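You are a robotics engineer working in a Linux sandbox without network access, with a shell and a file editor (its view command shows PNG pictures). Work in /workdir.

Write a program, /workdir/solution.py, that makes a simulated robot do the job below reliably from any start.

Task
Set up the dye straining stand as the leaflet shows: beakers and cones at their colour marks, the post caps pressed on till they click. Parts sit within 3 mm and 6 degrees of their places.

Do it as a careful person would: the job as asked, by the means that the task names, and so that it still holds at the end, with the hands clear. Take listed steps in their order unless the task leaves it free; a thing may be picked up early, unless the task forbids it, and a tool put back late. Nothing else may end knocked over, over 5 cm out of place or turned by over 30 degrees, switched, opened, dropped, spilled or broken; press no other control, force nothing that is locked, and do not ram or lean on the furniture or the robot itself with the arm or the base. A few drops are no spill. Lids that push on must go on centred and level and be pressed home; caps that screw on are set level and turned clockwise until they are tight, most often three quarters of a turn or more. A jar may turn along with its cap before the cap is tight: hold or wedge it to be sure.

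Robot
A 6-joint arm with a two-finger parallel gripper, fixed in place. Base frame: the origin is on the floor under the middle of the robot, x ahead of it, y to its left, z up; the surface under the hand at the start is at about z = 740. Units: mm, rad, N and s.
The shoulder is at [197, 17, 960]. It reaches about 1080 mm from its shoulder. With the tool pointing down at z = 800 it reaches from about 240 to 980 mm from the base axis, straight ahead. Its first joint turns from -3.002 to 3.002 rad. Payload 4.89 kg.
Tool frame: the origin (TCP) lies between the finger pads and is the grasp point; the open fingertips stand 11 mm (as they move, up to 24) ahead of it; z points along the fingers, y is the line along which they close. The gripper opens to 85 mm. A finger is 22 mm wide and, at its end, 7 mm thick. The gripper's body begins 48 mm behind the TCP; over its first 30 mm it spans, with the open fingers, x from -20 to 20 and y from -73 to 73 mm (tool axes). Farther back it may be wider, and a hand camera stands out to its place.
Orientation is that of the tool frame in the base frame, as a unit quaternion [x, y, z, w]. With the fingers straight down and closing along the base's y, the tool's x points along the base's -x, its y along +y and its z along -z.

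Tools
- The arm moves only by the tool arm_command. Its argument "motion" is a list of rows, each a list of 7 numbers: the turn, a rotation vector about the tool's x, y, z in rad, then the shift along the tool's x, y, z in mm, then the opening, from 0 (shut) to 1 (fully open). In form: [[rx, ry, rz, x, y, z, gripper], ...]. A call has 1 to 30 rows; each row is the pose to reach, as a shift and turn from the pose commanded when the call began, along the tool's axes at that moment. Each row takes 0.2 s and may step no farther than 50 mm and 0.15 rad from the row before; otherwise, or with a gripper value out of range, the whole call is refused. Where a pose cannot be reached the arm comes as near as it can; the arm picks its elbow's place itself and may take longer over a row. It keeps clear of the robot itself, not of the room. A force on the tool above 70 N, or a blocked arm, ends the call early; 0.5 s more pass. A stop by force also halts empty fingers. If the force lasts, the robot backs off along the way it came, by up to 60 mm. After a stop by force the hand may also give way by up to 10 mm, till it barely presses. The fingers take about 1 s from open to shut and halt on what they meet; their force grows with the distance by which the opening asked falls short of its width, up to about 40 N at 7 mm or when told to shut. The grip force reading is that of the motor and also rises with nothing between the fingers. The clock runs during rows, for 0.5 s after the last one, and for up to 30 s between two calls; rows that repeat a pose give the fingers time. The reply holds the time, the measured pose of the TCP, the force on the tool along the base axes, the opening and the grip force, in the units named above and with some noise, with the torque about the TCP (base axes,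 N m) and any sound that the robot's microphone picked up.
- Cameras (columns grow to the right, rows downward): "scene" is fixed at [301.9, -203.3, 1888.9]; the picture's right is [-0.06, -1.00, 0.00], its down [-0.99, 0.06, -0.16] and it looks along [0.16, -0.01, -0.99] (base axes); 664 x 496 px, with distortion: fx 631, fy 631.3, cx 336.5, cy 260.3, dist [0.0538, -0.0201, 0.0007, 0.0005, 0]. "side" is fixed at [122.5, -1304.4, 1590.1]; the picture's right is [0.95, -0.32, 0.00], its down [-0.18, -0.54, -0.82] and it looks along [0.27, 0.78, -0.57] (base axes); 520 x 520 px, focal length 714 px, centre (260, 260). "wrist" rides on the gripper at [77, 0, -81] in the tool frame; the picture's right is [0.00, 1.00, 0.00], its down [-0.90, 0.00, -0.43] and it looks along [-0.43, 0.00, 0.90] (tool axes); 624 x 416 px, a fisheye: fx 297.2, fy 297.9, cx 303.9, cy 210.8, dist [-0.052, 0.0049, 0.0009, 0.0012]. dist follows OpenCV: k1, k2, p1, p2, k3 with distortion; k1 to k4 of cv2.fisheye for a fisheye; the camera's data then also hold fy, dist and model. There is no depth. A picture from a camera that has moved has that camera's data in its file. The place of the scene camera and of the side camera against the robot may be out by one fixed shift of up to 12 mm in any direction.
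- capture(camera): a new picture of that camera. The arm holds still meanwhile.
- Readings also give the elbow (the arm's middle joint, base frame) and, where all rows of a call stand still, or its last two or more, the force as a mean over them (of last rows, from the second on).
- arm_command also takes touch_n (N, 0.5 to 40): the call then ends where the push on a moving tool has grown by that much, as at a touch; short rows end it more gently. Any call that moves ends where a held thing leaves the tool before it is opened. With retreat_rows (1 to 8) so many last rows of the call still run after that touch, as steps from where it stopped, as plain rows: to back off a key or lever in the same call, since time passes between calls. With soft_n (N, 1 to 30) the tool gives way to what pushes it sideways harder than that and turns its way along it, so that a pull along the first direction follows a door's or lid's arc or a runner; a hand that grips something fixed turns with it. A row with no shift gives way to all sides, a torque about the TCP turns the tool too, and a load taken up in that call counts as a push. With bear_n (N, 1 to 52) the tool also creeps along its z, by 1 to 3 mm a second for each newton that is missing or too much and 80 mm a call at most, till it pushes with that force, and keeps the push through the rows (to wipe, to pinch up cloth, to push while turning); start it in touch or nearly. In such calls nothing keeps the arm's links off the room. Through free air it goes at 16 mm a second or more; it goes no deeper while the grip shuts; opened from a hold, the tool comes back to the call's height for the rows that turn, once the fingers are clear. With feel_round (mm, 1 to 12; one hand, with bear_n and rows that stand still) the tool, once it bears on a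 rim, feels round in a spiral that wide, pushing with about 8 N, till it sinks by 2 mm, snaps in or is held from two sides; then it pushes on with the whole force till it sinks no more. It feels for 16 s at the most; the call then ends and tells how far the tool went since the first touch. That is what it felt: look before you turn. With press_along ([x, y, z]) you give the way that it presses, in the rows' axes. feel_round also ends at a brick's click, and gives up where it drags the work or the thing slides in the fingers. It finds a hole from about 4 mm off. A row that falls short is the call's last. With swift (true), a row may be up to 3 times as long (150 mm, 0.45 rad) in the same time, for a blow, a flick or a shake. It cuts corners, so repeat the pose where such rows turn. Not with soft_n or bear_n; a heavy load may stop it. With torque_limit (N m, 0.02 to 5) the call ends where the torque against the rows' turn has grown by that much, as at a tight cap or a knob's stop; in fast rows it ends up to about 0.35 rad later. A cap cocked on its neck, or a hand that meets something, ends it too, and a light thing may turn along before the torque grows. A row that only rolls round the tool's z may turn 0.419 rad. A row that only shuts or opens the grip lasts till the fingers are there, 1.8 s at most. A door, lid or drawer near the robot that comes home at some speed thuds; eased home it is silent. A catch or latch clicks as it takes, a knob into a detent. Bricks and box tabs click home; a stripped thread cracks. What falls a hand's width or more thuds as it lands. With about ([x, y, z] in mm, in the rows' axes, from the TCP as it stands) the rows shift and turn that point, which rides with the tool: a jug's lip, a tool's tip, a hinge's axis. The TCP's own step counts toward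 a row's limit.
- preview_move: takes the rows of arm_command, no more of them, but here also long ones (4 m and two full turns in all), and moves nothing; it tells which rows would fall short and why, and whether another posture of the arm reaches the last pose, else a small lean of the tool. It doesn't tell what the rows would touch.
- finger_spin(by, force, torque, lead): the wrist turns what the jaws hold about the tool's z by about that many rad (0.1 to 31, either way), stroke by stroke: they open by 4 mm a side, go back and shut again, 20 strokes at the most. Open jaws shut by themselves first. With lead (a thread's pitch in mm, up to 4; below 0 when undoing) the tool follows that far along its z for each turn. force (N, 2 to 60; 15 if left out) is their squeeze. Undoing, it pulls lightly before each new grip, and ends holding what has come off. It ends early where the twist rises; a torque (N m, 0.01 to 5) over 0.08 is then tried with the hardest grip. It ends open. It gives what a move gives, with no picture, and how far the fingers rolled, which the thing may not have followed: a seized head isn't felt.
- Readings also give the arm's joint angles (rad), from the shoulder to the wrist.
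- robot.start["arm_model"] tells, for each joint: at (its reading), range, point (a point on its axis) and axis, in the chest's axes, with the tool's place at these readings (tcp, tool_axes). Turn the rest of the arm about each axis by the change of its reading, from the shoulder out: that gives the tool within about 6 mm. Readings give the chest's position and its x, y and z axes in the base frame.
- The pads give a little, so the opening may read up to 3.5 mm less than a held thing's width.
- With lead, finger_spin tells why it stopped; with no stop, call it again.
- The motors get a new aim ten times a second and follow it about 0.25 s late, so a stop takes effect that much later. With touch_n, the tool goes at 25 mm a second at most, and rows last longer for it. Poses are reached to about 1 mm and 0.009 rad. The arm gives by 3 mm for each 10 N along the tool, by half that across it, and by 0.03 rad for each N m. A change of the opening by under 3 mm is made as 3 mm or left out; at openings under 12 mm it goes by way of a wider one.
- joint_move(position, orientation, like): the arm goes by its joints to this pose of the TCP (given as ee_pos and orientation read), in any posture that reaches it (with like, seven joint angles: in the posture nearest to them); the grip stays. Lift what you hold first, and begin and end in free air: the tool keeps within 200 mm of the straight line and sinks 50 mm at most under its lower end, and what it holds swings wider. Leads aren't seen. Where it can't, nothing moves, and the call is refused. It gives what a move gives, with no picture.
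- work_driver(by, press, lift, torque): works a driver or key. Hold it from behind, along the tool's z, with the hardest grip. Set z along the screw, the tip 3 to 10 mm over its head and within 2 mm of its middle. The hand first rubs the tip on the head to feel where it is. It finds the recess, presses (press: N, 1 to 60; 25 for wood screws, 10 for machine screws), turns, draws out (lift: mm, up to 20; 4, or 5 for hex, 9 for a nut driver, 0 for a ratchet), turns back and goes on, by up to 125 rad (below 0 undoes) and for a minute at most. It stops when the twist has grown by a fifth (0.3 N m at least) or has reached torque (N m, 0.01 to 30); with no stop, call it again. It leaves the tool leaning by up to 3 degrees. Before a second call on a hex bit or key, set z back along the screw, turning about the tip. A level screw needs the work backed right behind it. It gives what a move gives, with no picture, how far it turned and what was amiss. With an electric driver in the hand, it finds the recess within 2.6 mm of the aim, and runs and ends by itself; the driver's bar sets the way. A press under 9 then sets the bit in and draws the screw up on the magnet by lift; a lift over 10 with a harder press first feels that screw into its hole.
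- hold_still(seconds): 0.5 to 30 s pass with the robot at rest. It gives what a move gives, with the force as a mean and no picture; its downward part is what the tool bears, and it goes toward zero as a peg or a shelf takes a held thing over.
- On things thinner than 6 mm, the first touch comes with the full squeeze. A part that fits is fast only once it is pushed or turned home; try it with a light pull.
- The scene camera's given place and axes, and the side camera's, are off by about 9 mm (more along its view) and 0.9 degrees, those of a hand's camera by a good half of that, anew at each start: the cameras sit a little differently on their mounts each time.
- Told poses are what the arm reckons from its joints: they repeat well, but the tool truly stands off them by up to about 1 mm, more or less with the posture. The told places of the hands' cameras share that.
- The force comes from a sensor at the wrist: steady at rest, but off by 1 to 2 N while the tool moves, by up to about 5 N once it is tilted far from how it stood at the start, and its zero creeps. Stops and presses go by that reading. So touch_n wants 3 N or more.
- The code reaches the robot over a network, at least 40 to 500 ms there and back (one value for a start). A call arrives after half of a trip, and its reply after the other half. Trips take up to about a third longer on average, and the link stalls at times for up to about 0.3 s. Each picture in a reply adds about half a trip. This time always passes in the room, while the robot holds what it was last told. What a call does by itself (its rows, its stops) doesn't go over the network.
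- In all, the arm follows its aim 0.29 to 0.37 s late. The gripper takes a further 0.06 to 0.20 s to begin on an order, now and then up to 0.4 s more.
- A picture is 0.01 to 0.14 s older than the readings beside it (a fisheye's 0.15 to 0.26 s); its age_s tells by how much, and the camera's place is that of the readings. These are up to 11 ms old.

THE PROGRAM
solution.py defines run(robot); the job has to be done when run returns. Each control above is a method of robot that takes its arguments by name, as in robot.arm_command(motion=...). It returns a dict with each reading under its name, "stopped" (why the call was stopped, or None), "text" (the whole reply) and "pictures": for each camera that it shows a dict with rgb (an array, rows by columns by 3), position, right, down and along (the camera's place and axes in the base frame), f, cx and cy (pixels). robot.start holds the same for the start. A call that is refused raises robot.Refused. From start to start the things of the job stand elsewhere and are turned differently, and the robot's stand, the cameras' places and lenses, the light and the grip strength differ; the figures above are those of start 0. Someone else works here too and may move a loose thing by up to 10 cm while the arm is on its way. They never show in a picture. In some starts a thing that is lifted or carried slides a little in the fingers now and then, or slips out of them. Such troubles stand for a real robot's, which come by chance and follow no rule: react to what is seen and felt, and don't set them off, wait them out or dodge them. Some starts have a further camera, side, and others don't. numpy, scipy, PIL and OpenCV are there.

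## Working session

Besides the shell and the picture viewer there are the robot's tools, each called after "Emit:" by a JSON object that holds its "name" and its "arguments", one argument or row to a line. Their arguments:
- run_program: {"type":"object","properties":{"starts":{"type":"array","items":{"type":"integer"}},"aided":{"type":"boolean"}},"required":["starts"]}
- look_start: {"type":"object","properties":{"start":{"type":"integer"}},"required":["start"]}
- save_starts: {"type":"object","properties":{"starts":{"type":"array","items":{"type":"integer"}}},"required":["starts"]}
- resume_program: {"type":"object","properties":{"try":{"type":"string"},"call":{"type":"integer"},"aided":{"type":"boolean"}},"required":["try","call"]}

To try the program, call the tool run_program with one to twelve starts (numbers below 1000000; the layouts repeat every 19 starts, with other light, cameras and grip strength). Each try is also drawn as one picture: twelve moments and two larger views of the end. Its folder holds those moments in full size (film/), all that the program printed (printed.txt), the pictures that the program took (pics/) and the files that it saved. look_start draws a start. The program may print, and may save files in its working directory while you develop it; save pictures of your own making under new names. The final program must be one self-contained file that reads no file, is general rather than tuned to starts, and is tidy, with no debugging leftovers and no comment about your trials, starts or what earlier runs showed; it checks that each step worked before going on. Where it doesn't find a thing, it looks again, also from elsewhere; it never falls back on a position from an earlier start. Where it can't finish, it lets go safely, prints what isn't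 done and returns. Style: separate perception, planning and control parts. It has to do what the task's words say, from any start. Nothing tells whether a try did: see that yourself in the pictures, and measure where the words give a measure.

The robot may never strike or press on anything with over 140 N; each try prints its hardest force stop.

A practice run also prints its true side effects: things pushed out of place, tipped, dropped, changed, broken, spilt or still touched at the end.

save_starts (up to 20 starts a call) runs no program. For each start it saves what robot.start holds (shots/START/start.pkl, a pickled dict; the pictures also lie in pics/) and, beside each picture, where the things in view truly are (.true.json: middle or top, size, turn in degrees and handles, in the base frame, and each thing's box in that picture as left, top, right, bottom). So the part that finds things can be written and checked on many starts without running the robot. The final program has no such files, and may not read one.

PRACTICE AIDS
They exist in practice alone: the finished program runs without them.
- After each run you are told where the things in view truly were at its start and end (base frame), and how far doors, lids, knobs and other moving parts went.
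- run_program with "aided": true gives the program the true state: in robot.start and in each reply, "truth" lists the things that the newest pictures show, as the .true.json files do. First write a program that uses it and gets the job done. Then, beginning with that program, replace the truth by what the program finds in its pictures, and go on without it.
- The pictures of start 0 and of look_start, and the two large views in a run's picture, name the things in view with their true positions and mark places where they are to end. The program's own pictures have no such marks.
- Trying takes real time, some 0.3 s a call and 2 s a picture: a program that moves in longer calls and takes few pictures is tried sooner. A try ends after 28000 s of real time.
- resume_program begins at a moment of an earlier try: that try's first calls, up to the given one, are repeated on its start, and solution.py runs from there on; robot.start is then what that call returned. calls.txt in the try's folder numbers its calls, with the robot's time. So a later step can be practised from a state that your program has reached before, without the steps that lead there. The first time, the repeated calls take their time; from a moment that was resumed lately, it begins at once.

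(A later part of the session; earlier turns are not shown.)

```bash
cd /workdir; cat src/e_search.py src/f_scene.py
```

```text
# ======================================================================================
# Perception: searching pictures for a shape
# ======================================================================================

CELL, STRIDE, DIRECTIONS, UNSEEN = 2.0, 3.0, 16, 0.3


class Chart:
    """A view redrawn on a level plane, with maps of its edges by their direction."""

    def __init__(self, view, level, known=()):
        self.eye, self.level = view.camera[:3, 3], level
        self.reach = min(1.5 * (self.eye[2] - level), 560)
        steps = np.arange(-self.reach, self.reach, CELL)
        self.origin, self.size = self.eye[:2] + steps[0], len(steps)
        x, y = np.meshgrid(self.eye[0] + steps, self.eye[1] + steps, indexing="ij")
        pixels = view.project(np.stack([x, y, np.full_like(x, level)], axis=-1))
        image = sample(view.image, pixels)
        self.light = cv2.blur(image @ LIGHT.astype(np.float32), (5, 5))
        self.slopes = [cv2.Sobel(image, cv2.CV_32F, *order, scale=0.25) for order in ((0, 1), (1, 0))]
        self.shown = view.shows(pixels).astype(np.uint8)
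        for body in known:
            cells = np.round(self.cells(body.skin)).astype(np.int32)
            cv2.fillConvexPoly(self.shown, cv2.convexHull(cells[:, ::-1].copy()), 0)
        self.shown = cv2.erode(self.shown, np.ones((3, 3)), borderValue=0)
        self.maps = {}

    def spread(self, points):
        """By how much lengths at the points' heights grow on the plane."""
        return (self.eye[2] - self.level) / np.maximum(self.eye[2] - points[:, 2], 20)

    def cells(self, points):
        return (self.eye[:2] + (points[:, :2] - self.eye[:2]) * self.spread(points)[:, None] - self.origin) / CELL

    def edge_maps(self, cue, contrast):
        key = (*cue, contrast)
        if key not in self.maps:
            x, y = (slope @ np.float32(cue) / (contrast * self.light + 5) for slope in self.slopes)
            maps = []
            for a, b, _ in circle(DIRECTIONS).astype(np.float32):
                strength = np.clip(a * x + b * y - 0.8 * np.abs(a * y - b * x), 0, 1) * self.shown
                strength = cv2.blur(cv2.dilate(strength, np.ones((2, 2)), anchor=(0, 0)), (2, 2), anchor=(1, 1))
                strength = cv2.dilate(strength, cv2.getStructuringElement(cv2.MORPH_CROSS, (3, 3)))
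                maps.append(np.where(self.shown, strength, UNSEEN))
            self.maps[key] = (255 * np.array(maps)).astype(np.uint8).ravel()
        return self.maps[key]

    def scores(self, body, steps):
        """How well the body's outline shows, for each shift of it by steps along x and y."""
        outline = Outline(body, self.eye)
        outline.keep((outline.kind != RIDGE) & ~outline.crease)
        outline.thin(90)
        outline.drop_hidden()
        outline.thin(64)
        place, across = outline.placed(body.pose)
        cells = self.cells(place)
        along = self.cells(place + outline.tangent @ body.pose[:3, :3].T) - cells
        normal = along[:, ::-1] * (1, -1)
        normal *= np.sign(dot(normal, self.cells(place + across) - cells))[:, None]
        direction = np.floor(np.arctan2(normal[:, 1], normal[:, 0]) / (2 * np.pi) * DIRECTIONS).astype(int)
        moved = cells[:, :, None] + self.spread(place)[:, None, None] * steps / CELL
        moved = np.clip(moved + 0.5, 0, self.size - 1).astype(np.int32)
        rows = ((direction[:, None] % DIRECTIONS * self.size + moved[:, 0]) * self.size).astype(np.int32)
        total = np.zeros((len(steps), len(steps)))
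        looks = np.column_stack([outline.cue, outline.shade])
        for look in np.unique(looks, axis=0):
            same = (looks == look).all(axis=1)
            index = rows[same, :, None] + moved[same, 1, None, :]
            found = self.edge_maps(look[:3], body.shape.contrast).take(index)
            if look[3]:
                found = np.maximum(found, self.edge_maps(look[3] * LIGHT, body.shape.contrast).take(index))
            total += found.sum(axis=0, dtype=np.int32)
        return total / 255 / (len(place) + 3)

    def candidates(self, shape, rests, centre, reach):
        """Poses near the centre where the shape may lie, with their scores."""
        half = reach if shape.flat else 42.0
        steps = np.arange(-half - STRIDE, half + STRIDE + 0.1, STRIDE)
        count = int(np.ceil(reach / (2 * half) - 0.5))
        found = []
        for tile in centre[:2] + 2 * half * (np.array(list(np.ndindex(2 * count + 1, 2 * count + 1))) - count):
            if not shape.flat and np.linalg.norm(tile - self.eye[:2]) > 0.62 * self.reach:
                continue
            poses = [shift(*tile, self.level) @ rest for rest in rests]
            scores = np.array([self.scores(Body(shape, at), steps) for at in poses])
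            best = scores.max(axis=0)
            peaks = (best == cv2.dilate(best, np.ones((7, 7)))) & (best > UNSEEN + 0.08)
            for i, j in np.argwhere(peaks[1:-1, 1:-1]) + 1:
                found.append((best[i, j], shift(steps[i], steps[j]) @ poses[scores[:, i, j].argmax()]))
        return found


def resting(shape, tilt, headings, spins=(0,)):
    """Poses of the shape over the origin that touch the ground, tilted towards several sides."""
    poses = []
    for way in np.arange(headings) * 360 / headings:
        for spin in spins:
            at = turn(Z, way) @ turn(Y, tilt) @ turn(Z, spin)
            poses.append(shift(*-apply(at, shape.middle)[:2], -apply(at, shape.skin)[:, 2].min()) @ at)
    return poses


def ways_to_rest(shape):
    """Groups of poses in which the shape may be found, the likeliest first."""
    if shape.flat:
        return [resting(shape, 0, 1, np.arange(0, 360 / shape.symmetry, 2.5))]
    if shape.symmetry:
        return [resting(shape, 0, 1, np.arange(0, 90, 15)), resting(shape, 90, 36), resting(shape, 70, 36)]
    upright = shift(z=shape.hanging) @ resting(shape, 0, 1)[0]
    return [[upright], resting(shape, 180, 1), resting(shape, shape.lying, 24), resting(shape, 18, 8)]


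def proposals(shape, rests, views, level, known=(), near=None, reach=150):
    """The distinct poses that the views suggest, best first: near a place or below each camera."""
    found = []
    for view in views:
        if view.camera[2, 3] > level + 60:
            centre, extent = (view.tool[:3, 3], 250) if near is None else (near, reach)
            found += Chart(view, level, known).candidates(shape, rests, centre, extent)
    kept = []
    for _, at in sorted(found, key=lambda option: -option[0]):
        body = Body(shape, at)
        if all(np.linalg.norm(body.middle - other.middle) > 8 for other in kept):
            kept.append(body)
    return kept


def nearest_views(body, views, count=3):
    return sorted(views, key=lambda view: np.linalg.norm(view.camera[:3, 3] - body.middle))[:count]


def read_marks(base, views):
    """The colours of the base's marks, in the order of its row."""
    tints = np.zeros((3, 3))
    for view in views:
        for k in range(3):
            pixels = view.project(apply(base.pose, [[(k - 1) * PITCH, v, DECK] for v in (MARK_ROW, MARK_ROW + 26)]))
            if view.shows(pixels).all():
                mark, white = sample(view.image, pixels[None])[0]
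                tints[k] += [CUES[colour] @ (mark / white) for colour in COLOURS]
    order = max(permutations(range(3)), key=lambda order: tints[range(3), order].sum())
    return [COLOURS[k] for k in order]


# ======================================================================================
# Perception: what stands where
# ======================================================================================

SURE, LIKELY, GONE = 0.7, 0.52, 0.3     # shares of a body's edges that show in the pictures
GUESSED, SEEN, STUDIED = range(3)       # how well a loose part's pose is known
PLAY = 0.4                              # of a part in its seat, at the least
LEAFLET_HALF = 330.0                    # half the width of the room that the leaflet takes behind the mat


def by_support(sighting):
    return sighting.support


def convincing(sighting):
    return sighting.count >= 25 and sighting.support >= (0.76 if sighting.body.shape.flat else LIKELY)


def find_base(view, level):
    """The base in one view, on a surface at about that level."""
    for rise in (0, -30, 30, -60, 60):
        for body in proposals(BASE, ways_to_rest(BASE)[0], [view], level + rise)[:2]:
            sighting = fit(body, [view])
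            if sighting.count > 150 and sighting.support > SURE:
                return sighting.body
    return None


def steadiness(held, view, earlier, others):
    """Of the held part's edges that would tell of a slide, the share that shows just where it did earlier."""
    trace = Trace(held, view, others)
    if len(trace.place) < 4:
        return 1.0
    _, across, _, offset, weight = trace.match(held.pose, 3)
    trace.view, trace.eye = earlier, earlier.camera[:3, 3]
    *_, offset_then, weight_then = trace.match(earlier.tool @ inverse(view.tool) @ held.pose, 3)
    telling = (1 - (across @ view.tool[:3, 1]) ** 2) ** 2 * weight_then
    stayed = (np.abs(offset - offset_then) < 0.8) & (weight > 0.1)
    return (telling @ stayed + 0.5) / (telling.sum() + 0.5)


def fit_held(held, view, others, squash, earlier):
    """Where the held part is. It may have slid along the pads or swung between them.

    Squash is the share of its width that the grip leaves to it. Earlier is the last view in this grip, if any.
    """
    axes, tip = view.tool[:3, :3], fingertip(view.opening)
    pivot = apply(view.tool, (tip - 6) * Z)
    seen = held.at(view.tool @ np.diag([1, squash, 1, 1]) @ inverse(view.tool) @ held.pose)

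    def slid(body, reaches, ahead=0.0, deeper=0.0, swing=0.0):
        step = np.concatenate([axes @ (ahead, 0, deeper), np.radians(swing) * axes[:, 1]])
        return fit(body.at(nudged(body.pose, step, pivot)), [view], others, (3, 0.3, 2), (1, 3, 0.4), reaches, axes)

    def merit(sighting):
        return sighting.support - 0.002 * sum(apart(sighting.body.pose, seen.pose))

    best = fit(seen, [view], others, (2, 0.3, 0.02), (0.3, 0.02, 0.3), (5, 3, 2), axes)
    if steadiness(seen, view, earlier, others) < 0.4 if earlier else best.support < 0.4:
        skin = apply(inverse(view.tool), seen.skin)
        overlap = tip - skin[np.abs(skin[:, 0]) < PAD_HALF_WIDTH, 2].min(initial=tip)
        starts = product((0, 6, -6), np.arange(-10, min(overlap, 36), 5), (0, 8, -8))
        rough = sorted((slid(seen, (8, 4), *start) for start in starts), key=merit)[-3:] + [best]
        loose = max((slid(start.body, (5, 3, 2), ahead) for start in rough for ahead in (0, 1.5, -1.5)), key=merit)
        best = loose if merit(loose) > (best.support - 0.02 if earlier else SURE - 0.05) else best
    return Sighting(held.at(best.body.pose @ inverse(seen.pose) @ held.pose), best.support, best.count)


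class Scene:
    """The bodies on the table by name, and which of them are seated in the stand."""

    def __init__(self, base):
        self.bodies = {"base": base}
        self.seated = {}
        self.grades = {}
        self.level = base.pose[2, 3]
        self.table = self.level - MAT_HEIGHT
        self.mat = None

    @property
    def base(self):
        return self.bodies["base"]

    def others(self, *names):
        return [body for name, body in self.bodies.items() if name not in names]

    def loose(self, shape=None):
        return [name for name, body in self.bodies.items()
                if name not in (*self.seated, "base", "rack") and shape in (None, body.shape)]

    def ground(self, points, margin=0.0):
        """The height of the mat or the table under each point."""
        if self.mat is None:
            return np.full(np.shape(points)[:-1], self.level)
        on_mat = (np.abs(apply(inverse(self.mat.pose), points)[..., :2]) < MAT_HALF + margin).all(axis=-1)
        return np.where(on_mat, self.level, self.table)

    def find_mat(self, views):
        rests = [shift(z=-MAT_HEIGHT) @ turn(Z, yaw) for yaw in range(180)]
        options = proposals(MAT, rests, views[:1], self.level, near=self.base.middle, reach=150)[:3]
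        fits = [fit(body, views, self.others(), (20, 20, 0.01), (0.01, 0.01, 10)) for body in options]
        best = max(fits, key=by_support, default=None)
        if best and best.support > 0.4:
            self.mat = best.body

    def infer_rack(self):
        """The rack stands under the cones that hang in it."""
        cones = np.array([body.pose[:3, 3] for body in self.others()
                          if body.shape in CONES.values() and angle(body.axis, Z) < 10])
        if len(cones) == 3:
            along = np.linalg.svd(cones[:, :2] - cones[:, :2].mean(axis=0))[2][0]
            self.bodies["rack"] = Body(RACK, shift(*cones.mean(axis=0)[:2], self.level) @ turn(Z, heading(along)))

    def in_work_area(self, place):
        """Whether a place is on the mat or near it, and not where the leaflet stands."""
        if self.mat is None:
            return True
        along, behind = self.behind_mat(place)
        return -2 * MAT_HALF[1] - 150 < behind < (40 if along < LEAFLET_HALF else 150) and along < MAT_HALF[0] + 150

    def behind_mat(self, points):
        """How far points lie from the mat's middle along its length, and how far behind its far edge."""
        local = apply(inverse(self.mat.pose), points)
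        return np.abs(local[..., 0]), local[..., 1] * np.sign(self.mat.pose[0, 1]) - MAT_HALF[1]

    @staticmethod
    def gap(body, others):
        near = [other for other in others if other.near(body.middle, body.shape.radius + 5)]
        return min([other.distance(body.skin).min() for other in near], default=np.inf)

    def possible(self, body, others):
        """Whether a body could be there: borne by something and inside nothing."""
        gap = self.gap(body, others)
        borne = body.bottom > self.table - 5 and (gap < 5 or body.bottom < self.level + 10)
        return borne and gap > -4 and self.in_work_area(body.middle)

    def at_rest(self, body, eye):
        """The body turned to the nearest way to rest, and moved along the line of sight onto the ground."""
        tilt = min((0, body.shape.lying, 180), key=lambda option: abs(option - angle(body.axis, Z)))
        axis = (turn(Z, heading(body.axis)) @ turn(Y, tilt))[:3, 2]
        body = body.at(nudged(body.pose, np.append(0 * Z, rotation_vector(aligning(body.axis, axis))), body.middle))
        sight = body.middle - eye
        rise = self.ground(body.middle) + body.shape.hanging * (tilt == 0) - body.bottom
        return body.at(pose(sight * rise / sight[2]) @ body.pose)

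    def measure(self, body, views, others, thorough=False):
        """Fits a loose part. It rests plainly on the ground, unless it shows otherwise and has something to lean on."""
        views, shape = nearest_views(body, views), body.shape

        def fit_at_rest(start):
            start = self.at_rest(start, views[0].camera[:3, 3])
            return fit(start, views, others, (5, 5, 0.1), (0.03, 0.03, 10), (7, 4, 2, 2))

        free = fit(body, views, others, (8, 8, 4), (5, 5, 10))
        if free.support < SURE:
            free = max(free, fit(free.body, views, others, (8, 8, 4), (9, 9, 10)), key=by_support)
        if thorough:
            free = self.shake(free, views, others)
        rested = fit_at_rest(free.body)
        if shape.ambiguous and free.support > GONE:
            poses = resting(shape, 0, 1) + resting(shape, 180, 1) + resting(shape, shape.lying, 12)
            starts = [Body(shape, pose(free.body.middle - apply(at, shape.middle)) @ at) for at in poses]
            rival = max(map(fit_at_rest, starts), key=by_support)
            rested = rival if rival.support > rested.support + 0.04 else rested
        propped = np.ptp(self.ground(free.body.skin)) > 0 or self.gap(free.body, others) < 4 or self.mat is None
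        alike = angle(rested.body.axis, free.body.axis) < (2 if shape.flat else 6)
        margin = 0.2 if not propped else 0.08 if alike else 0.03
        return free if free.support > rested.support + margin else rested

    def shake(self, best, views, others):
        """Fits again from poses all round the best so far, since edges also hold a shifted or reversed shape."""
        def merit(sighting):
            return sighting.support - 0.2 * (not self.possible(sighting.body, others))

        for _ in range(4):
            body, before = best.body, merit(best)
            along = body.pose[:3, 0] if body.shape.flat else body.axis
            across = unit(np.cross(along, Z + 0.01 * X))
            ways = [(along * distance, 0 * Z) for distance in (-16, -8, 8, 16)]
            ways += [(unit(views[0].camera[:3, 3] - body.middle) * distance, 0 * Z) for distance in (-14, 14)]
            ways += [(0 * Z, axis * swing) for axis in (along, across, np.cross(along, across))
                     for swing in (-0.5, -0.22, 0.22, 0.5)]
            ways += [(along * distance, np.cross(along, across) * np.pi) for distance in (-20, 0, 20)]
            starts = [body.at(nudged(body.pose, np.concatenate(way), body.middle)) for way in ways]
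            best = max([best] + [fit(start, views, others, (9, 9, 9), (12, 12, 12)) for start in starts], key=merit)
            if merit(best) < before + 0.01:
                break
        return best

    def credible(self, sighting, views, others):
        """Whether the body can be there, and shows by edges of its own."""
        body, views = sighting.body, nearest_views(sighting.body, views)
        if not (convincing(sighting) and self.possible(body, others)):
            return False
        if max(share_in_view(body, view, others) for view in views) < (0.4 if body.shape.flat else 0.6):
            return False
        near = [other for other in others if other.near(body.middle, body.shape.radius + 60)]
        own = [without_edges(view, near) for view in views]
        return fit(body, own, others, (0.1,) * 3, (0.1,) * 3, (2,)).support > LIKELY

    def search(self, shape, views, others, near=None, thorough=False):
        """The best sighting of a body of that shape that is none of the others.

        A thorough search also looks on the stand, and for a body that leans on something.
        """
        found = []
        levels = [self.level] + [self.level + DECK + rise for rise in (0, SLAB, 107) if thorough]
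        for level, rests in product(levels, ways_to_rest(shape)):
            options = proposals(shape, rests, views, level, others if level == self.level else (), near)
            options = [body for body in options if self.in_work_area(body.middle)][:5]
            sightings = sorted((self.measure(body, views, others) for body in options), key=by_support, reverse=True)
            for sighting in sightings:
                if self.credible(sighting, views, others):
                    return sighting
            found += [sighting for sighting in sightings if self.gap(sighting.body, others) > -8]
        for sighting in sorted(found, key=by_support, reverse=True)[:4 * thorough]:
            sighting = self.measure(sighting.body, views, others, thorough)
            if self.credible(sighting, views, others):
                return sighting
        return None

    def add_parts(self, steps, views, thorough=False):
        """Searches the views for the parts not yet known. Returns the shapes still missing."""
        missing = []
        for shape in (BRIDGE, PLATE, *CONES.values(), SIEVE, POST, *BEAKERS.values(), PESTLE, CAP):
            wanted = sum(step.shape is shape for step in steps)
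            while sum(body.shape is shape for body in self.others()) < wanted:
                sighting = self.search(shape, views, self.others(), thorough=thorough)
                if sighting is None:
                    missing.append(shape)
                    break
                self.add(sighting.body, SEEN)
            if "rack" not in self.bodies:
                self.infer_rack()
        return missing

    def add(self, body, grade):
        name = next(name for k in range(99) if (name := f"loose {body.shape.name} {k}") not in self.bodies)
        self.bodies[name], self.grades[name] = body, grade
        return name

    def add_fallen(self, body):
        """Adds a part that has slipped out of the fingers, where it would land if it fell straight."""
        while body.bottom > self.level + 1 and self.gap(body, self.others()) > -1:
            body = body.at(shift(z=-2) @ body.pose)
        self.add(body, GUESSED)

    def in_doubt(self, name):
        """Whether a loose part wants a look from several sides: one view only tells of one that stands plainly."""
        body = self.bodies[name]
        plain = angle(body.axis, Z) < 1 and body.bottom < self.level + body.shape.hanging + 1.5
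        return self.grades[name] < (SEEN if plain and not body.shape.ambiguous else STUDIED)

    def on_stand(self, name):
        skin = apply(inverse(self.base.pose), self.bodies[name].skin)
        return (np.abs(skin[:, :2]) < BASE_HALF).all(axis=1).any()

    def urgency(self, name):
        """Sorts like parts: any that lies on the stand first, then the upright ones, the nearest first."""
        body = self.bodies[name]
        return not self.on_stand(name), angle(body.axis, Z) > 30, np.linalg.norm(body.middle - self.base.middle)

    def locate(self, name, views, thorough=False):
        """Measures a loose part again, wherever it has got to nearby. Tells whether it was found."""
        body, others = self.bodies[name], self.others(name)
        best = self.measure(body, views, others, thorough)
        if not self.credible(best, views, others):
            best = self.search(body.shape, views, others, body.middle, thorough)
        if best:
            self.bodies[name], self.grades[name] = best.body, SEEN
        return best is not None

    def study(self, name, views):
        """Measures a part that has been found from views of several sides. Tells whether they agree on it."""
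        best = self.measure(self.bodies[name], views, self.others(name), thorough=True)
        if best.support > LIKELY:
            self.bodies[name], self.grades[name] = best.body, STUDIED
        return best.support > LIKELY

    def stayed(self, name, view):
        """Whether the view shows a studied part just where it was."""
        sighting = fit(self.bodies[name], [view], self.others(name), (1, 1, 0.5), (0.5, 0.5, 0.5), (3, 2))
        near = np.linalg.norm(sighting.body.middle - self.bodies[name].middle) < 2.5
        return self.grades[name] == STUDIED and near and sighting.support > LIKELY

    def review(self, view, held=(), spared=None):
        """Follows the loose parts that the view shows to have left their places."""
        for name in self.loose():
            body = self.bodies[name]
            if name != spared and np.linalg.norm(body.middle[:2] - view.tool[:2, 3]) < 230 + body.shape.radius:
                others = self.others(name) + list(held)
                sighting = fit(body, [view], others, (1.5, 1.5, 0.5), (0.3, 0.3, 1), (3, 2))
                if sighting.count > 30 and sighting.support < (LIKELY if body.shape.flat else GONE):
                    found = self.search(body.shape, [view], others, body.middle)
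                    if found:
                        self.bodies[name], self.grades[name] = found.body, SEEN

    def fit_stand(self, views, held=()):
        """Measures the base again and takes the seated parts along. Tells whether it was seen in place."""
        others = self.others("base") + list(held)
        sighting = fit(self.base, views, others, (2, 2, 0.3), (0.03, 0.03, 1), (5, 3, 2))
        if sighting.count > 60 and sighting.support < LIKELY:
            options = [body for body in proposals(self.base.shape, ways_to_rest(BASE)[0], views[-1:], self.level,
                                                  near=self.base.middle)[:3]]
            fits = [fit(body, views[-1:], held, (9, 9, 0.3), (0.03, 0.03, 5)) for body in options]
            sighting = max(fits + [sighting], key=by_support)
        if sighting.support < 0.45:
            return sighting.count <= 60
        change = sighting.body.pose @ inverse(self.base.pose)
        for name in ("base", *self.seated):
            self.bodies[name] = self.bodies[name].at(change @ self.bodies[name].pose)
        return True

    def fit_seated(self, name, views, held=()):
        """Measures where a seated part stands within its play."""
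        sighting = fit(self.bodies[name], views, self.others(name) + list(held),
                       (0.25, 0.25, 0.05), (0.02, 0.02, 0.3), (3, 2))
        if sighting.support > 0.45:
            self.bodies[name] = sighting.body

    def seat(self, step):
        """Where the part belongs: where its holders truly stand, but back towards the plan as far as its play allows."""
        planned = self.base.pose @ step.seat
        if step.holders == ("base",):
            return planned
        offsets = []
        for name in step.holders:
            meant = self.base.pose @ self.seated[name].seat
            change = like_pose(self.bodies[name], meant) @ inverse(meant)
            point = planned[:3, 3] if self.bodies[name].shape.flat else meant[:3, 3]
            offsets.append(apply(change, point) - point)
        offset = np.mean(offsets, axis=0)
        offset -= unit(offset) * min(np.linalg.norm(offset), PLAY)
        swing = (offsets[-1] - offsets[0]) @ planned[:3, 1] / (2 * POST_REACH)
        return pose(offset) @ planned @ turn(Z, np.degrees(swing))

    def sits(self, name, step, views):
        """Whether the views show the part in its seat. Its pose is corrected either way."""
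        others = self.others(name)
        body = Body(step.shape, like_pose(Body(step.shape, self.seat(step)), self.bodies[name].pose))
        swing = step.shape.radius / 20
        tight = fit(body, views, others, (0.6, 0.6, 0.4), (0.15, 0.15, 0.5), (3, 2, 2))
        free = fit(body, views, others, (3, 3, 3), (swing, swing, 3))
        sideways, upward, turning = misfit(free.body, body.pose)
        near = sideways < 2 and abs(upward) < 2.5 and turning < 3.5
        seated = max(tight.support, free.support) > 0.45 and (near or tight.support > free.support - 0.04)
        self.bodies[name] = body if seated else free.body
        return seated

    def has_left(self, name, views):
        """Whether the views should show a seated part, and don't."""
        sighting = fit(self.bodies[name], views, self.others(name), (1, 1, 1), (0.5, 0.5, 1), (3, 2))
        covered = any(name in step.holders and step.shape is SIEVE for step in self.seated.values())
        return not covered and sighting.count > 40 and sighting.support < 0.2

    def count_in(self, name, step, views):
        """Makes a loose part one of the stand's."""
        body = self.bodies.pop(name)
        self.bodies[step.name] = body.at(like_pose(body.at(self.seat(step)), body.pose))
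        self.seated[step.name] = step
        for _ in range(2):
            self.fit_seated(step.name, views)


def like_pose(body, target):
    """Of the poses in which the body looks the same, the one turned most like the target."""
    seen = inverse(body.pose) @ target
    spin = np.degrees(np.arctan2(seen[1, 0] - seen[0, 1], seen[0, 0] + seen[1, 1]))
    if body.shape.symmetry:
        spin = np.round(spin * body.shape.symmetry / 360) * 360 / body.shape.symmetry
    return body.pose @ turn(Z, spin)


def misfit(body, seat):
    """How far a body is from a seat: sideways and upward in mm, and its turn in degrees."""
    offset = apply(inverse(seat), body.middle) - body.shape.middle
    return np.hypot(*offset[:2]), offset[2], apart(like_pose(body, seat), seat)[1]
```

```bash
cd /workdir; cat src/g_plan.py src/h_arm.py
```

```text
# ======================================================================================
# Planning
# ======================================================================================

FULL_OPENING = 85.0
STEEPEST = 58.0                 # degrees that the tool may lean
LEAN_BACK = 0.17                # rad that the upper arm may lean back, into room that no camera shows
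DEAREST, NO_WAY = 90.0, np.inf  # the highest cost of a plan worth trying, and that of one that can't be


@dataclass
class Hold:
    """How a shape is taken."""
    width: float            # between the pads
    height: float           # of the grip on the shape
    depth: float            # how far the tips reach past that
    steepest: float = 33    # the most that the tool may lean as it seats the part
    soft: bool = False      # whether it gives in the grip
    spare: tuple = ()       # other heights of the same width, for a part that lies cramped


HOLDS = {PLATE: Hold(58, 6, 3.5), BRIDGE: Hold(58, 6, 3.5), POST: Hold(22, 86, 10, spare=(99, 60, 30)),
         SIEVE: Hold(56.2, 16.5, 4.5), CAP: Hold(22, 8.5, 5.5, steepest=15), PESTLE: Hold(17.6, 78, 9),
         **{shape: Hold(48, 44, 10, spare=(29, 14)) for shape in BEAKERS.values()},
         **{shape: Hold(56.2, 61, 5.5, soft=True) for shape in CONES.values()}}


@dataclass
class Plan:
    """A part's way from where it is to a goal, in one grip."""
    grip: np.ndarray      # the tool's pose on the part
    start: np.ndarray     # the part's pose now
    goal: np.ndarray      # its pose when it is let go
    opening: float        # of the fingers as they come and go
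    cost: float


class Kinematics:
    """The arm's joints, as the robot describes them."""

    def __init__(self, start):
        model = {key: np.array(value, float) for key, value in start["arm_model"].items()}
        chest = pose(start["chest position"], np.array(start["chest axes"]).T)
        self.live = np.ptp(model["range"], axis=1) > 0
        self.home, self.limits = model["at"][self.live], model["range"][self.live]
        self.points, self.axes = apply(chest, model["point"][self.live]), unit(model["axis"][self.live]) @ chest[:3, :3].T
        self.tool = chest @ pose(model["tcp"], Rotation.from_matrix(model["tool_axes"].T).as_matrix())

    def chain(self, joints):
        """The joints' places and axes, and the tool's pose."""
        frame, points, axes = np.eye(4), [], []
        for point, axis, change in zip(self.points, self.axes, joints - self.home):
            points.append(apply(frame, point))
            axes.append(frame[:3, :3] @ axis)
            frame = frame @ nudged(np.eye(4), np.append(0 * Z, change * axis), point)
        return np.array(points), np.array(axes), frame @ self.tool

    def reach(self, target):
        """The joint angles for a pose in the arm's usual posture, or None."""
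        joints = self.home.copy()
        joints[0] += np.radians(heading(target[:3, 3] - self.points[0]) - heading(self.tool[:3, 3] - self.points[0]))
        joints[5] += joints[0] - self.home[0] + np.radians(heading(self.tool[:3, 1]) - heading(target[:3, 1]))
        for _ in range(16):
            points, axes, tool = self.chain(joints)
            error = np.append((target - tool)[:3, 3] / 300, rotation_vector(target @ inverse(tool)))
            if np.linalg.norm(error) < 2e-3:
                joints[5] = (joints[5] + np.pi) % (2 * np.pi) - np.pi
                return joints if (self.spare(joints)[:5] > 0).all() else None
            rates = np.vstack([np.cross(axes, tool[:3, 3] - points).T / 300, axes.T])
            change = rates.T @ np.linalg.solve(rates @ rates.T + 1e-3 * np.eye(6), error)
            joints += change / max(1, np.abs(change).max() / 0.5)
            joints[2] = max(joints[2], self.limits[2, 0])
        return None

    def spare(self, joints):
        return np.minimum(joints - self.limits[:, 0], self.limits[:, 1] - joints)

    def solve(self, target):
        """The joint angles for a pose, if they keep well within their limits."""
        joints = self.reach(target)
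        easy = joints is not None and (self.spare(joints) > (0.1, 0.1, 0.06, 0.1, 0.1, 0.17)).all() and joints[2] > 0.25
        return joints if easy else None

    def eased(self, tool):
        """The pose with the wrist swung outward, as far as it takes to keep the upper arm from leaning back."""
        axis = unit(np.cross(Z, tool[:3, 3] - self.points[0]))
        for swing in np.radians(np.arange(0, 40, 2.5)):
            at = nudged(tool, np.append(0 * Z, swing * axis), tool[:3, 3])
            joints = self.reach(at)
            if joints is not None and joints[1] > -LEAN_BACK:
                return at
        return tool

    def links(self, joints):
        """Points along the forearm and the wrist."""
        points = self.chain(joints)[0][2:]
        return np.linspace(points[:-1], points[1:], 6).reshape(-1, 3)


class Hand:
    """The room that the hand takes at some openings."""

    def __init__(self, *openings):
        boxes = HAND_BODY + [box for opening in openings for box in finger_boxes(opening)]
        self.middles, self.halves = (np.array(part, np.float32) for part in zip(*boxes))
        self.outline = (self.middles[:, None] + self.halves[:, None] * BOX_OUTLINE).reshape(-1, 3)

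    def gap(self, tool, points):
        """The least distance to the points, if it is under 25 mm."""
        points = apply(inverse(tool), points).astype(np.float32)
        least = 25.0
        for middle, half in zip(self.middles, self.halves):
            close = points[np.abs(points[:, 2] - middle[2]) < half[2] + least]
            if len(close):
                least = min(least, box_distance(close, middle, half).min())
        return least


WHOLE_HAND = Hand(20, FULL_OPENING)


def pointing_down(x, y, z, yaw=0.0, pitch=0.0):
    return shift(x, y, z) @ turn(Z, yaw) @ turn(Y, 180 + pitch)


def lean(tool):
    """How far the fingers point off straight down, for one pose or many."""
    return np.degrees(np.arccos(np.clip(-tool[..., 2, 2], -1, 1)))


def backed_off(tool, body):
    """The pose back along the tool's axis where the fingers are well above the body."""
    tip = apply(tool, fingertip(20) * Z)[2]
    return tool @ shift(z=-max(body.top + 28 - tip, 55) / max(-tool[2, 2], 0.75))


def spun_poses(body):
    """The poses in which the body looks the same; for a round one, 24 with some y axes level."""
    at, count = body.pose, body.shape.symmetry or 24
    if not body.shape.symmetry:
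        slope = at[2, :2] if 3 < angle(body.axis, Z) < 177 else at[0, :2]
        at = at @ turn(Z, heading(slope))
    return [at @ turn(Z, 360 * k / count) for k in range(count)]


class Planner:
    """Chooses grips and ways that the arm can reach and that keep the hand off everything else."""

    def __init__(self, kinematics, scene, allowed):
        """Allowed asks the robot whether a pose keeps the arm clear of its own body."""
        self.kinematics, self.scene, self.allowed = kinematics, scene, allowed
        self.arm_costs = {}     # by rounded tool pose, for the part at hand

    def off_ground(self, tools, hand):
        """At which of the poses the hand keeps above the mat and the table."""
        points = hand.outline @ tools[:, :3, :3].transpose(0, 2, 1) + tools[:, None, :3, 3]
        return (points[..., 2] - self.scene.ground(points, margin=4)).min(axis=1) > 1.2

    def leaflet_cost(self, points, radius=0.0):
        """The leaflet leans back behind the mat, and the arm had better stay in front of it."""
        if self.scene.mat is None:
            return 0.0
        along, behind = self.scene.behind_mat(points)
        height = points[:, 2] - self.scene.table
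        depth = (behind + radius - 0.4 * height) * (along < LEAFLET_HALF) * (height < 260 + radius)
        return 0.03 * np.max(depth, initial=0) ** 2

    def cost(self, tool, body, hand, others, bound=NO_WAY):
        """What speaks against the hand coming to this pose on the body and leaving it again."""
        cost = 0.25 * lean(tool) + self.leaflet_cost(apply(tool, hand.outline))
        key = (*np.round(tool[:3, 3] / 6), *np.round(20 * tool[:3, 1:3]).ravel())
        if cost + self.arm_costs.get(key, 0) >= bound:
            return NO_WAY
        near = [other for other in others if other.near(tool[:3, 3], 190)]
        points = np.concatenate([other.skin for other in near] + [np.zeros((1, 3))])
        back = backed_off(tool, body)
        gap = hand.gap(shift(z=9) @ tool, points)
        cost += 0.25 * max(0.0, 11 - gap) ** 2
        if cost >= bound or gap < 1.5 or hand.gap(tool, points) < 1.0 or hand.gap(tool, body.skin) < -1.5:
            return NO_WAY
        if lean(tool) > 5 and min(hand.gap(between(tool, back, share), points) for share in (0.3, 0.6, 1)) < 3:
            return NO_WAY
        if key not in self.arm_costs:
            self.arm_costs[key] = self.arm_cost(tool, back, others)
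        return cost + self.arm_costs[key]

    def arm_cost(self, tool, back, others):
        """What speaks against the arm's postures at a pose, backed off from it and lifted from it."""
        postures = []
        for at in (tool, back, shift(z=85) @ tool):
            postures.append(self.kinematics.solve(at))
            if postures[-1] is None:
                return NO_WAY
        links = self.kinematics.links(postures[0])
        room = min([links[:, 2].min() - self.scene.level] + [other.distance(links).min() for other in others])
        _, shoulders, elbows, _, _, rolls = np.array(postures).T
        if room < 72 or np.ptp(rolls) > 1:
            return NO_WAY
        cost = 0.3 * abs(rolls[0]) + 12 * max(0.0, 0.6 - elbows.min()) + self.leaflet_cost(links, 60)
        cost += 300 * max(0.0, -LEAN_BACK - shoulders.min())
        return cost if cost > DEAREST or elbows.max() < 2.4 or self.allowed(back, tool @ shift(z=6)) else NO_WAY

    @staticmethod
    def grips(body):
        """The tool's poses on a part, each with the fingers' opening and a price for departing from the plain grip."""
        shape, hold, out = body.shape, HOLDS[body.shape], []
        tilts = np.arange(-30, 31, 6) if shape.flat else np.arange(-174, 181, 6)
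        eases = np.arange(0, hold.depth + 0.6, 1.5)[:5]
        heights = (hold.height, *(hold.spare if angle(body.axis, Z) > 30 else ()))
        for tilt, ease, along, height in product(tilts, eases, (0, 37, -37) if shape.flat else (0,), heights):
            for side in (0, 2, -2, 4, -4, 6, -6) if abs(np.sin(np.radians(tilt))) > 0.4 else (0,):
                tip = hold.depth - ease - fingertip(hold.width)
                grip = shift(along, 0, height) @ turn(Y, 180 + tilt) @ shift(side, 0, tip)
                price = 1.5 * ease + 0.3 * abs(side) + 0.12 * abs(along) + 0.15 * abs(height - hold.height)
                out += [(price + 2 * (7 - gap), grip, hold.width + 2 * gap) for gap in (7, 3.5)]
        return out

    def transfer(self, body, others, goals, steepest=(STEEPEST, STEEPEST), shunned=()):
        """The best plan that takes a part to one of the goal poses, or None.

        Steepest limits the tool's lean at both ends. Shunned tool poses have failed before.
        """
        ends = np.array(spun_poses(body)), np.array(goals).reshape(-1, 4, 4)

        def usable(poses, grip, hand, limit):
            tools = poses @ grip
            keep = (lean(tools) <= limit) & (np.abs(tools[:, 2, 1]) < 0.36)
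            return poses[keep][self.off_ground(tools[keep], hand)]

        def best_of(poses, grip, hand, bound):
            best = (bound, None)
            for at in poses:
                tool = at @ grip
                doubt = 8.0 * sum(np.less(apart(tool, failed), (25, 25)).all() for failed in shunned)
                cost = doubt + self.cost(tool, body.at(at), hand, others, best[0] - doubt)
                best = (cost, at) if cost < best[0] else best
            return best

        options = [(price, *(lean(poses @ grip).min(initial=180) for poses in ends), grip, opening)
                   for price, grip, opening in self.grips(body)]
        hands = {opening: Hand(opening, HOLDS[body.shape].width) for opening in {option[4] for option in options}}
        best, plan = DEAREST, None
        for price, first, second, grip, opening in sorted(options, key=lambda o: o[0] + 0.25 * (o[1] + o[2])):
            if price + 0.25 * (first + second) >= best - 1.5:
                break
            if first > steepest[0] or second > steepest[1]:
                continue
            hand = hands[opening]
            firsts, seconds = (usable(poses, grip, hand, limit) for poses, limit in zip(ends, steepest))
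            if len(firsts) and len(seconds):
                taking, start = best_of(firsts, grip, hand, best - price - 0.25 * second)
                if start is not None:
                    leaving, goal = best_of(seconds, grip, hand, best - price - taking)
                    if goal is not None:
                        best, plan = price + taking + leaving, Plan(grip, start, goal, opening, price + taking + leaving)
        return plan

    def free_spots(self, others):
        """Places on the mat with room around them, the best first."""
        frame = (self.scene.mat or self.scene.base).pose
        grid = np.array([(x, y, 0) for x in range(-380, 381, 20) for y in range(-100, 101, 20)], float)
        spots = apply(frame, grid) * (1, 1, 0) + self.scene.level * Z
        room = np.min([other.distance(spots + rise * Z) for other in others for rise in (10, 50)], axis=0)
        reach = np.linalg.norm(spots[:, :2] - self.kinematics.points[0, :2], axis=1)
        merit = np.minimum(room, 120) - 0.3 * np.abs(reach - 480) - 0.2 * np.abs(grid[:, 1])
        chosen = []
        for k in np.argsort(-merit):
            if room[k] > 45 and all(np.linalg.norm(spots[k] - spot) > 70 for spot in chosen):
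                chosen.append(spots[k])
        return chosen[:5]

    def placings(self, shape, tilt, spot, others):
        """The poses in which a part could rest at a spot, on the mat and clear of the others."""
        poses = resting(shape, tilt, 12, (0, 180)) if tilt else resting(shape, 0, 24)
        bodies = [Body(shape, pose(spot) @ at) for at in poses]
        return [body.pose for body in bodies
                if self.scene.gap(body, others) > 12 and self.scene.ground(body.skin).min() == self.scene.level]

    def seating(self, name, seat, shunned):
        """A plan that takes a part straight to its seat."""
        body, self.arm_costs = self.scene.bodies[name], {}
        limits = (STEEPEST, HOLDS[body.shape].steepest)
        return self.transfer(body, self.scene.others(name), spun_poses(body.at(seat)), limits, shunned)

    def regrip(self, name, seat, shunned):
        """A plan that sets a part down where it can be taken better.

        That is upright, or else on its side and turned so that it can be raised from there.
        """
        body, others = self.scene.bodies[name], self.scene.others(name)
        shape, spots = body.shape, self.free_spots(others)

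        def uprights(spot):
            return [] if shape.hanging else self.placings(shape, 0, spot, others)

        def best_lying(spot):
            ends = [(at, STEEPEST) for at in uprights(spot)[:1]] + [(seat, HOLDS[shape].steepest)] * bool(shape.hanging)
            lying = self.placings(shape, shape.lying, spot, others)
            plans = [self.transfer(body.at(at), others, lying, (limit, STEEPEST)) for at, limit in ends]
            return [at for plan in plans if plan and plan.cost < 60 for at in spun_poses(body.at(plan.goal))]

        def any_lying(spot):
            return self.placings(shape, shape.lying, spot, others)

        for goals, spot in product([uprights] if shape.flat else [uprights, best_lying, any_lying], spots):
            if plan := self.transfer(body, others, goals(spot), shunned=shunned):
                return plan
        return None

    @property
    def front(self):
        """The level direction across the stand that points to the robot's side of it."""
        across = unit(self.scene.base.pose[:3, 1] * (1, 1, 0))
        return across * np.sign(across @ (self.kinematics.points[0] - self.scene.base.middle))

    def round_the_stand(self, start, target):
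        """The corners of a way that passes in front of the stand, if the straight way runs far over it."""
        frame = self.scene.base.pose
        ends = apply(inverse(frame), [start[:3, 3], target[:3, 3]]) * (1, 1, 0)
        over = (np.abs(np.linspace(*ends, 50)[:, :2]) < BASE_HALF).all(axis=1)
        if over.mean() * np.linalg.norm(ends[1] - ends[0]) < 100:
            return []
        front = np.sign(self.front @ frame[:3, 1])
        end, lane = BASE_HALF + 45

        def to_lane(along, across, _):
            if front * across > lane - 15:
                return []
            if abs(along) < end and front * across > -BASE_HALF[1]:
                return [(along, front * lane, 0)]
            beside = np.sign(along) * end
            return [(beside, across, 0)] * int(abs(along) < end) + [(beside, front * lane, 0)]

        return [apply(frame, corner)[:2] for corner in to_lane(*ends[0]) + to_lane(*ends[1])[::-1]]

    def safe_height(self, tool, held):
        """The tool's height at which the hand and what it holds pass over everything near."""
        outline = np.concatenate([WHOLE_HAND.outline] + ([held.skin[::7]] if held else []))
        reach = 190 + (held.shape.radius if held else 0)
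        tops = [body.top for body in self.scene.others() if body.near(np.append(tool[:2, 3], body.middle[2]), reach)]
        return max(tops + [self.scene.level + 60]) + (32 if held else 22) - (outline @ tool[2, :3]).min()

    def route(self, start, joints, target, held=None, corners=()):
        """Poses that lead up, across at a safe height and down to the target."""
        goal = self.kinematics.solve(target)
        turning = apart(start, target)[1] if goal is None else np.degrees(np.abs(goal - joints).max())
        track = np.array([start[:2, 3], *corners, target[:2, 3]])
        gone = np.append(0, np.cumsum(np.linalg.norm(np.diff(track, axis=0), axis=1) + 1e-6))
        count = int(max(gone[-1] / 40, turning / 15)) + 1
        way = []
        for share in np.linspace(0, 1, count + 1):
            at = between(start, target, share)
            if goal is not None and 0 < share < 1:
                at[:3, :3] = self.kinematics.chain(joints + share * (goal - joints))[2][:3, :3]
            at[:2, 3] = [np.interp(share * gone[-1], gone, values) for values in track.T]
            at[2, 3] = self.safe_height(at, held)
            at[2, 3] = self.safe_height(self.kinematics.eased(at), held)
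            way.append(at)
        heights = np.maximum([at[2, 3] for at in way], min(start[2, 3], target[2, 3]))
        for k, at in enumerate(way):
            at[2, 3] = max(heights - 25 * np.abs(np.arange(count + 1) - k))
        way[0][2, 3], way[-1][2, 3] = max(way[0][2, 3], start[2, 3]), max(way[-1][2, 3], target[2, 3])
        return [self.kinematics.eased(at) for at in way] + [target]


# ======================================================================================
# Control: the arm
# ======================================================================================

GIVE = 0.36     # mm for each newton along the tool


class Arm:
    """Moves the tool to poses in the base frame and keeps the last readings."""

    def __init__(self, robot):
        self.robot, self.reading = robot, robot.start
        self.mount = NOMINAL_MOUNT
        self.bias = np.zeros(3)
        self.aim = self.measured
        self.grip = min(self.opening, FULL_OPENING)
        self.heard = ""

    @property
    def measured(self):
        axes = Rotation.from_quat(self.reading["orientation"]).as_matrix()
        return pose(np.array(self.reading["ee_pos"]) + self.bias, axes)

    @property
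    def opening(self):
        return self.reading["opening"]

    @property
    def force(self):
        return np.array(self.reading["force"])

    @property
    def joints(self):
        return np.array(self.reading["joint angles"])

    def rows_to(self, targets, step):
        rows, last = [], self.aim
        for target in targets:
            distance, turning = apart(last, target)
            count = int(max(distance / step, turning / 7.5)) + 1
            rows += [between(last, target, (k + 1) / count) for k in range(count)]
            last = target
        return rows

    def motion(self, poses):
        changes = [inverse(self.aim) @ at for at in poses]
        return [[*map(float, rotation_vector(c)), *map(float, c[:3, 3]), self.grip / FULL_OPENING] for c in changes]

    def could_follow(self, poses):
        return "fall short" not in self.robot.preview_move(motion=self.motion(poses[-30:]))["text"]

    def send(self, poses, **options):
        self.reading = self.robot.arm_command(motion=self.motion(poses), **options)
        self.heard += self.reading["text"]
        distance, turning = apart(self.measured, poses[-1])
        arrived = not self.reading["stopped"] and distance < 5 and turning < 2
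        self.aim = poses[-1] if arrived else self.measured
        return arrived

    def move(self, *targets, step=42.0, **options):
        """Goes through the poses in straight lines. Tells whether it got to the last one."""
        rows = self.rows_to(targets, step)
        return all(self.send(rows[k:k + 30], **options) for k in range(0, len(rows), 30))

    def set_grip(self, opening):
        self.grip = float(np.clip(opening, 0, FULL_OPENING))
        self.send([self.aim])

    def bear(self, force, rows, **options):
        """Pushes straight down with that force for some rows, then eases off where it got to."""
        self.send([self.aim] * rows, bear_n=force, press_along=[float(v) for v in -self.aim[2, :3]], **options)
        reached = self.measured
        self.aim = shift(z=-GIVE * max(self.force[2], 0)) @ reached
        self.move(reached, step=3)

    def look(self):
        """A picture from the hand at rest. The camera's told place is the finest reading of the tool's pose."""
        time.sleep(0.35)
        view = View(self.robot.capture(camera="wrist")["pictures"]["wrist"], self.mount, self.opening)
        self.bias = view.tool[:3, 3] - self.reading["ee_pos"]
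        self.aim = view.tool
        return view
```

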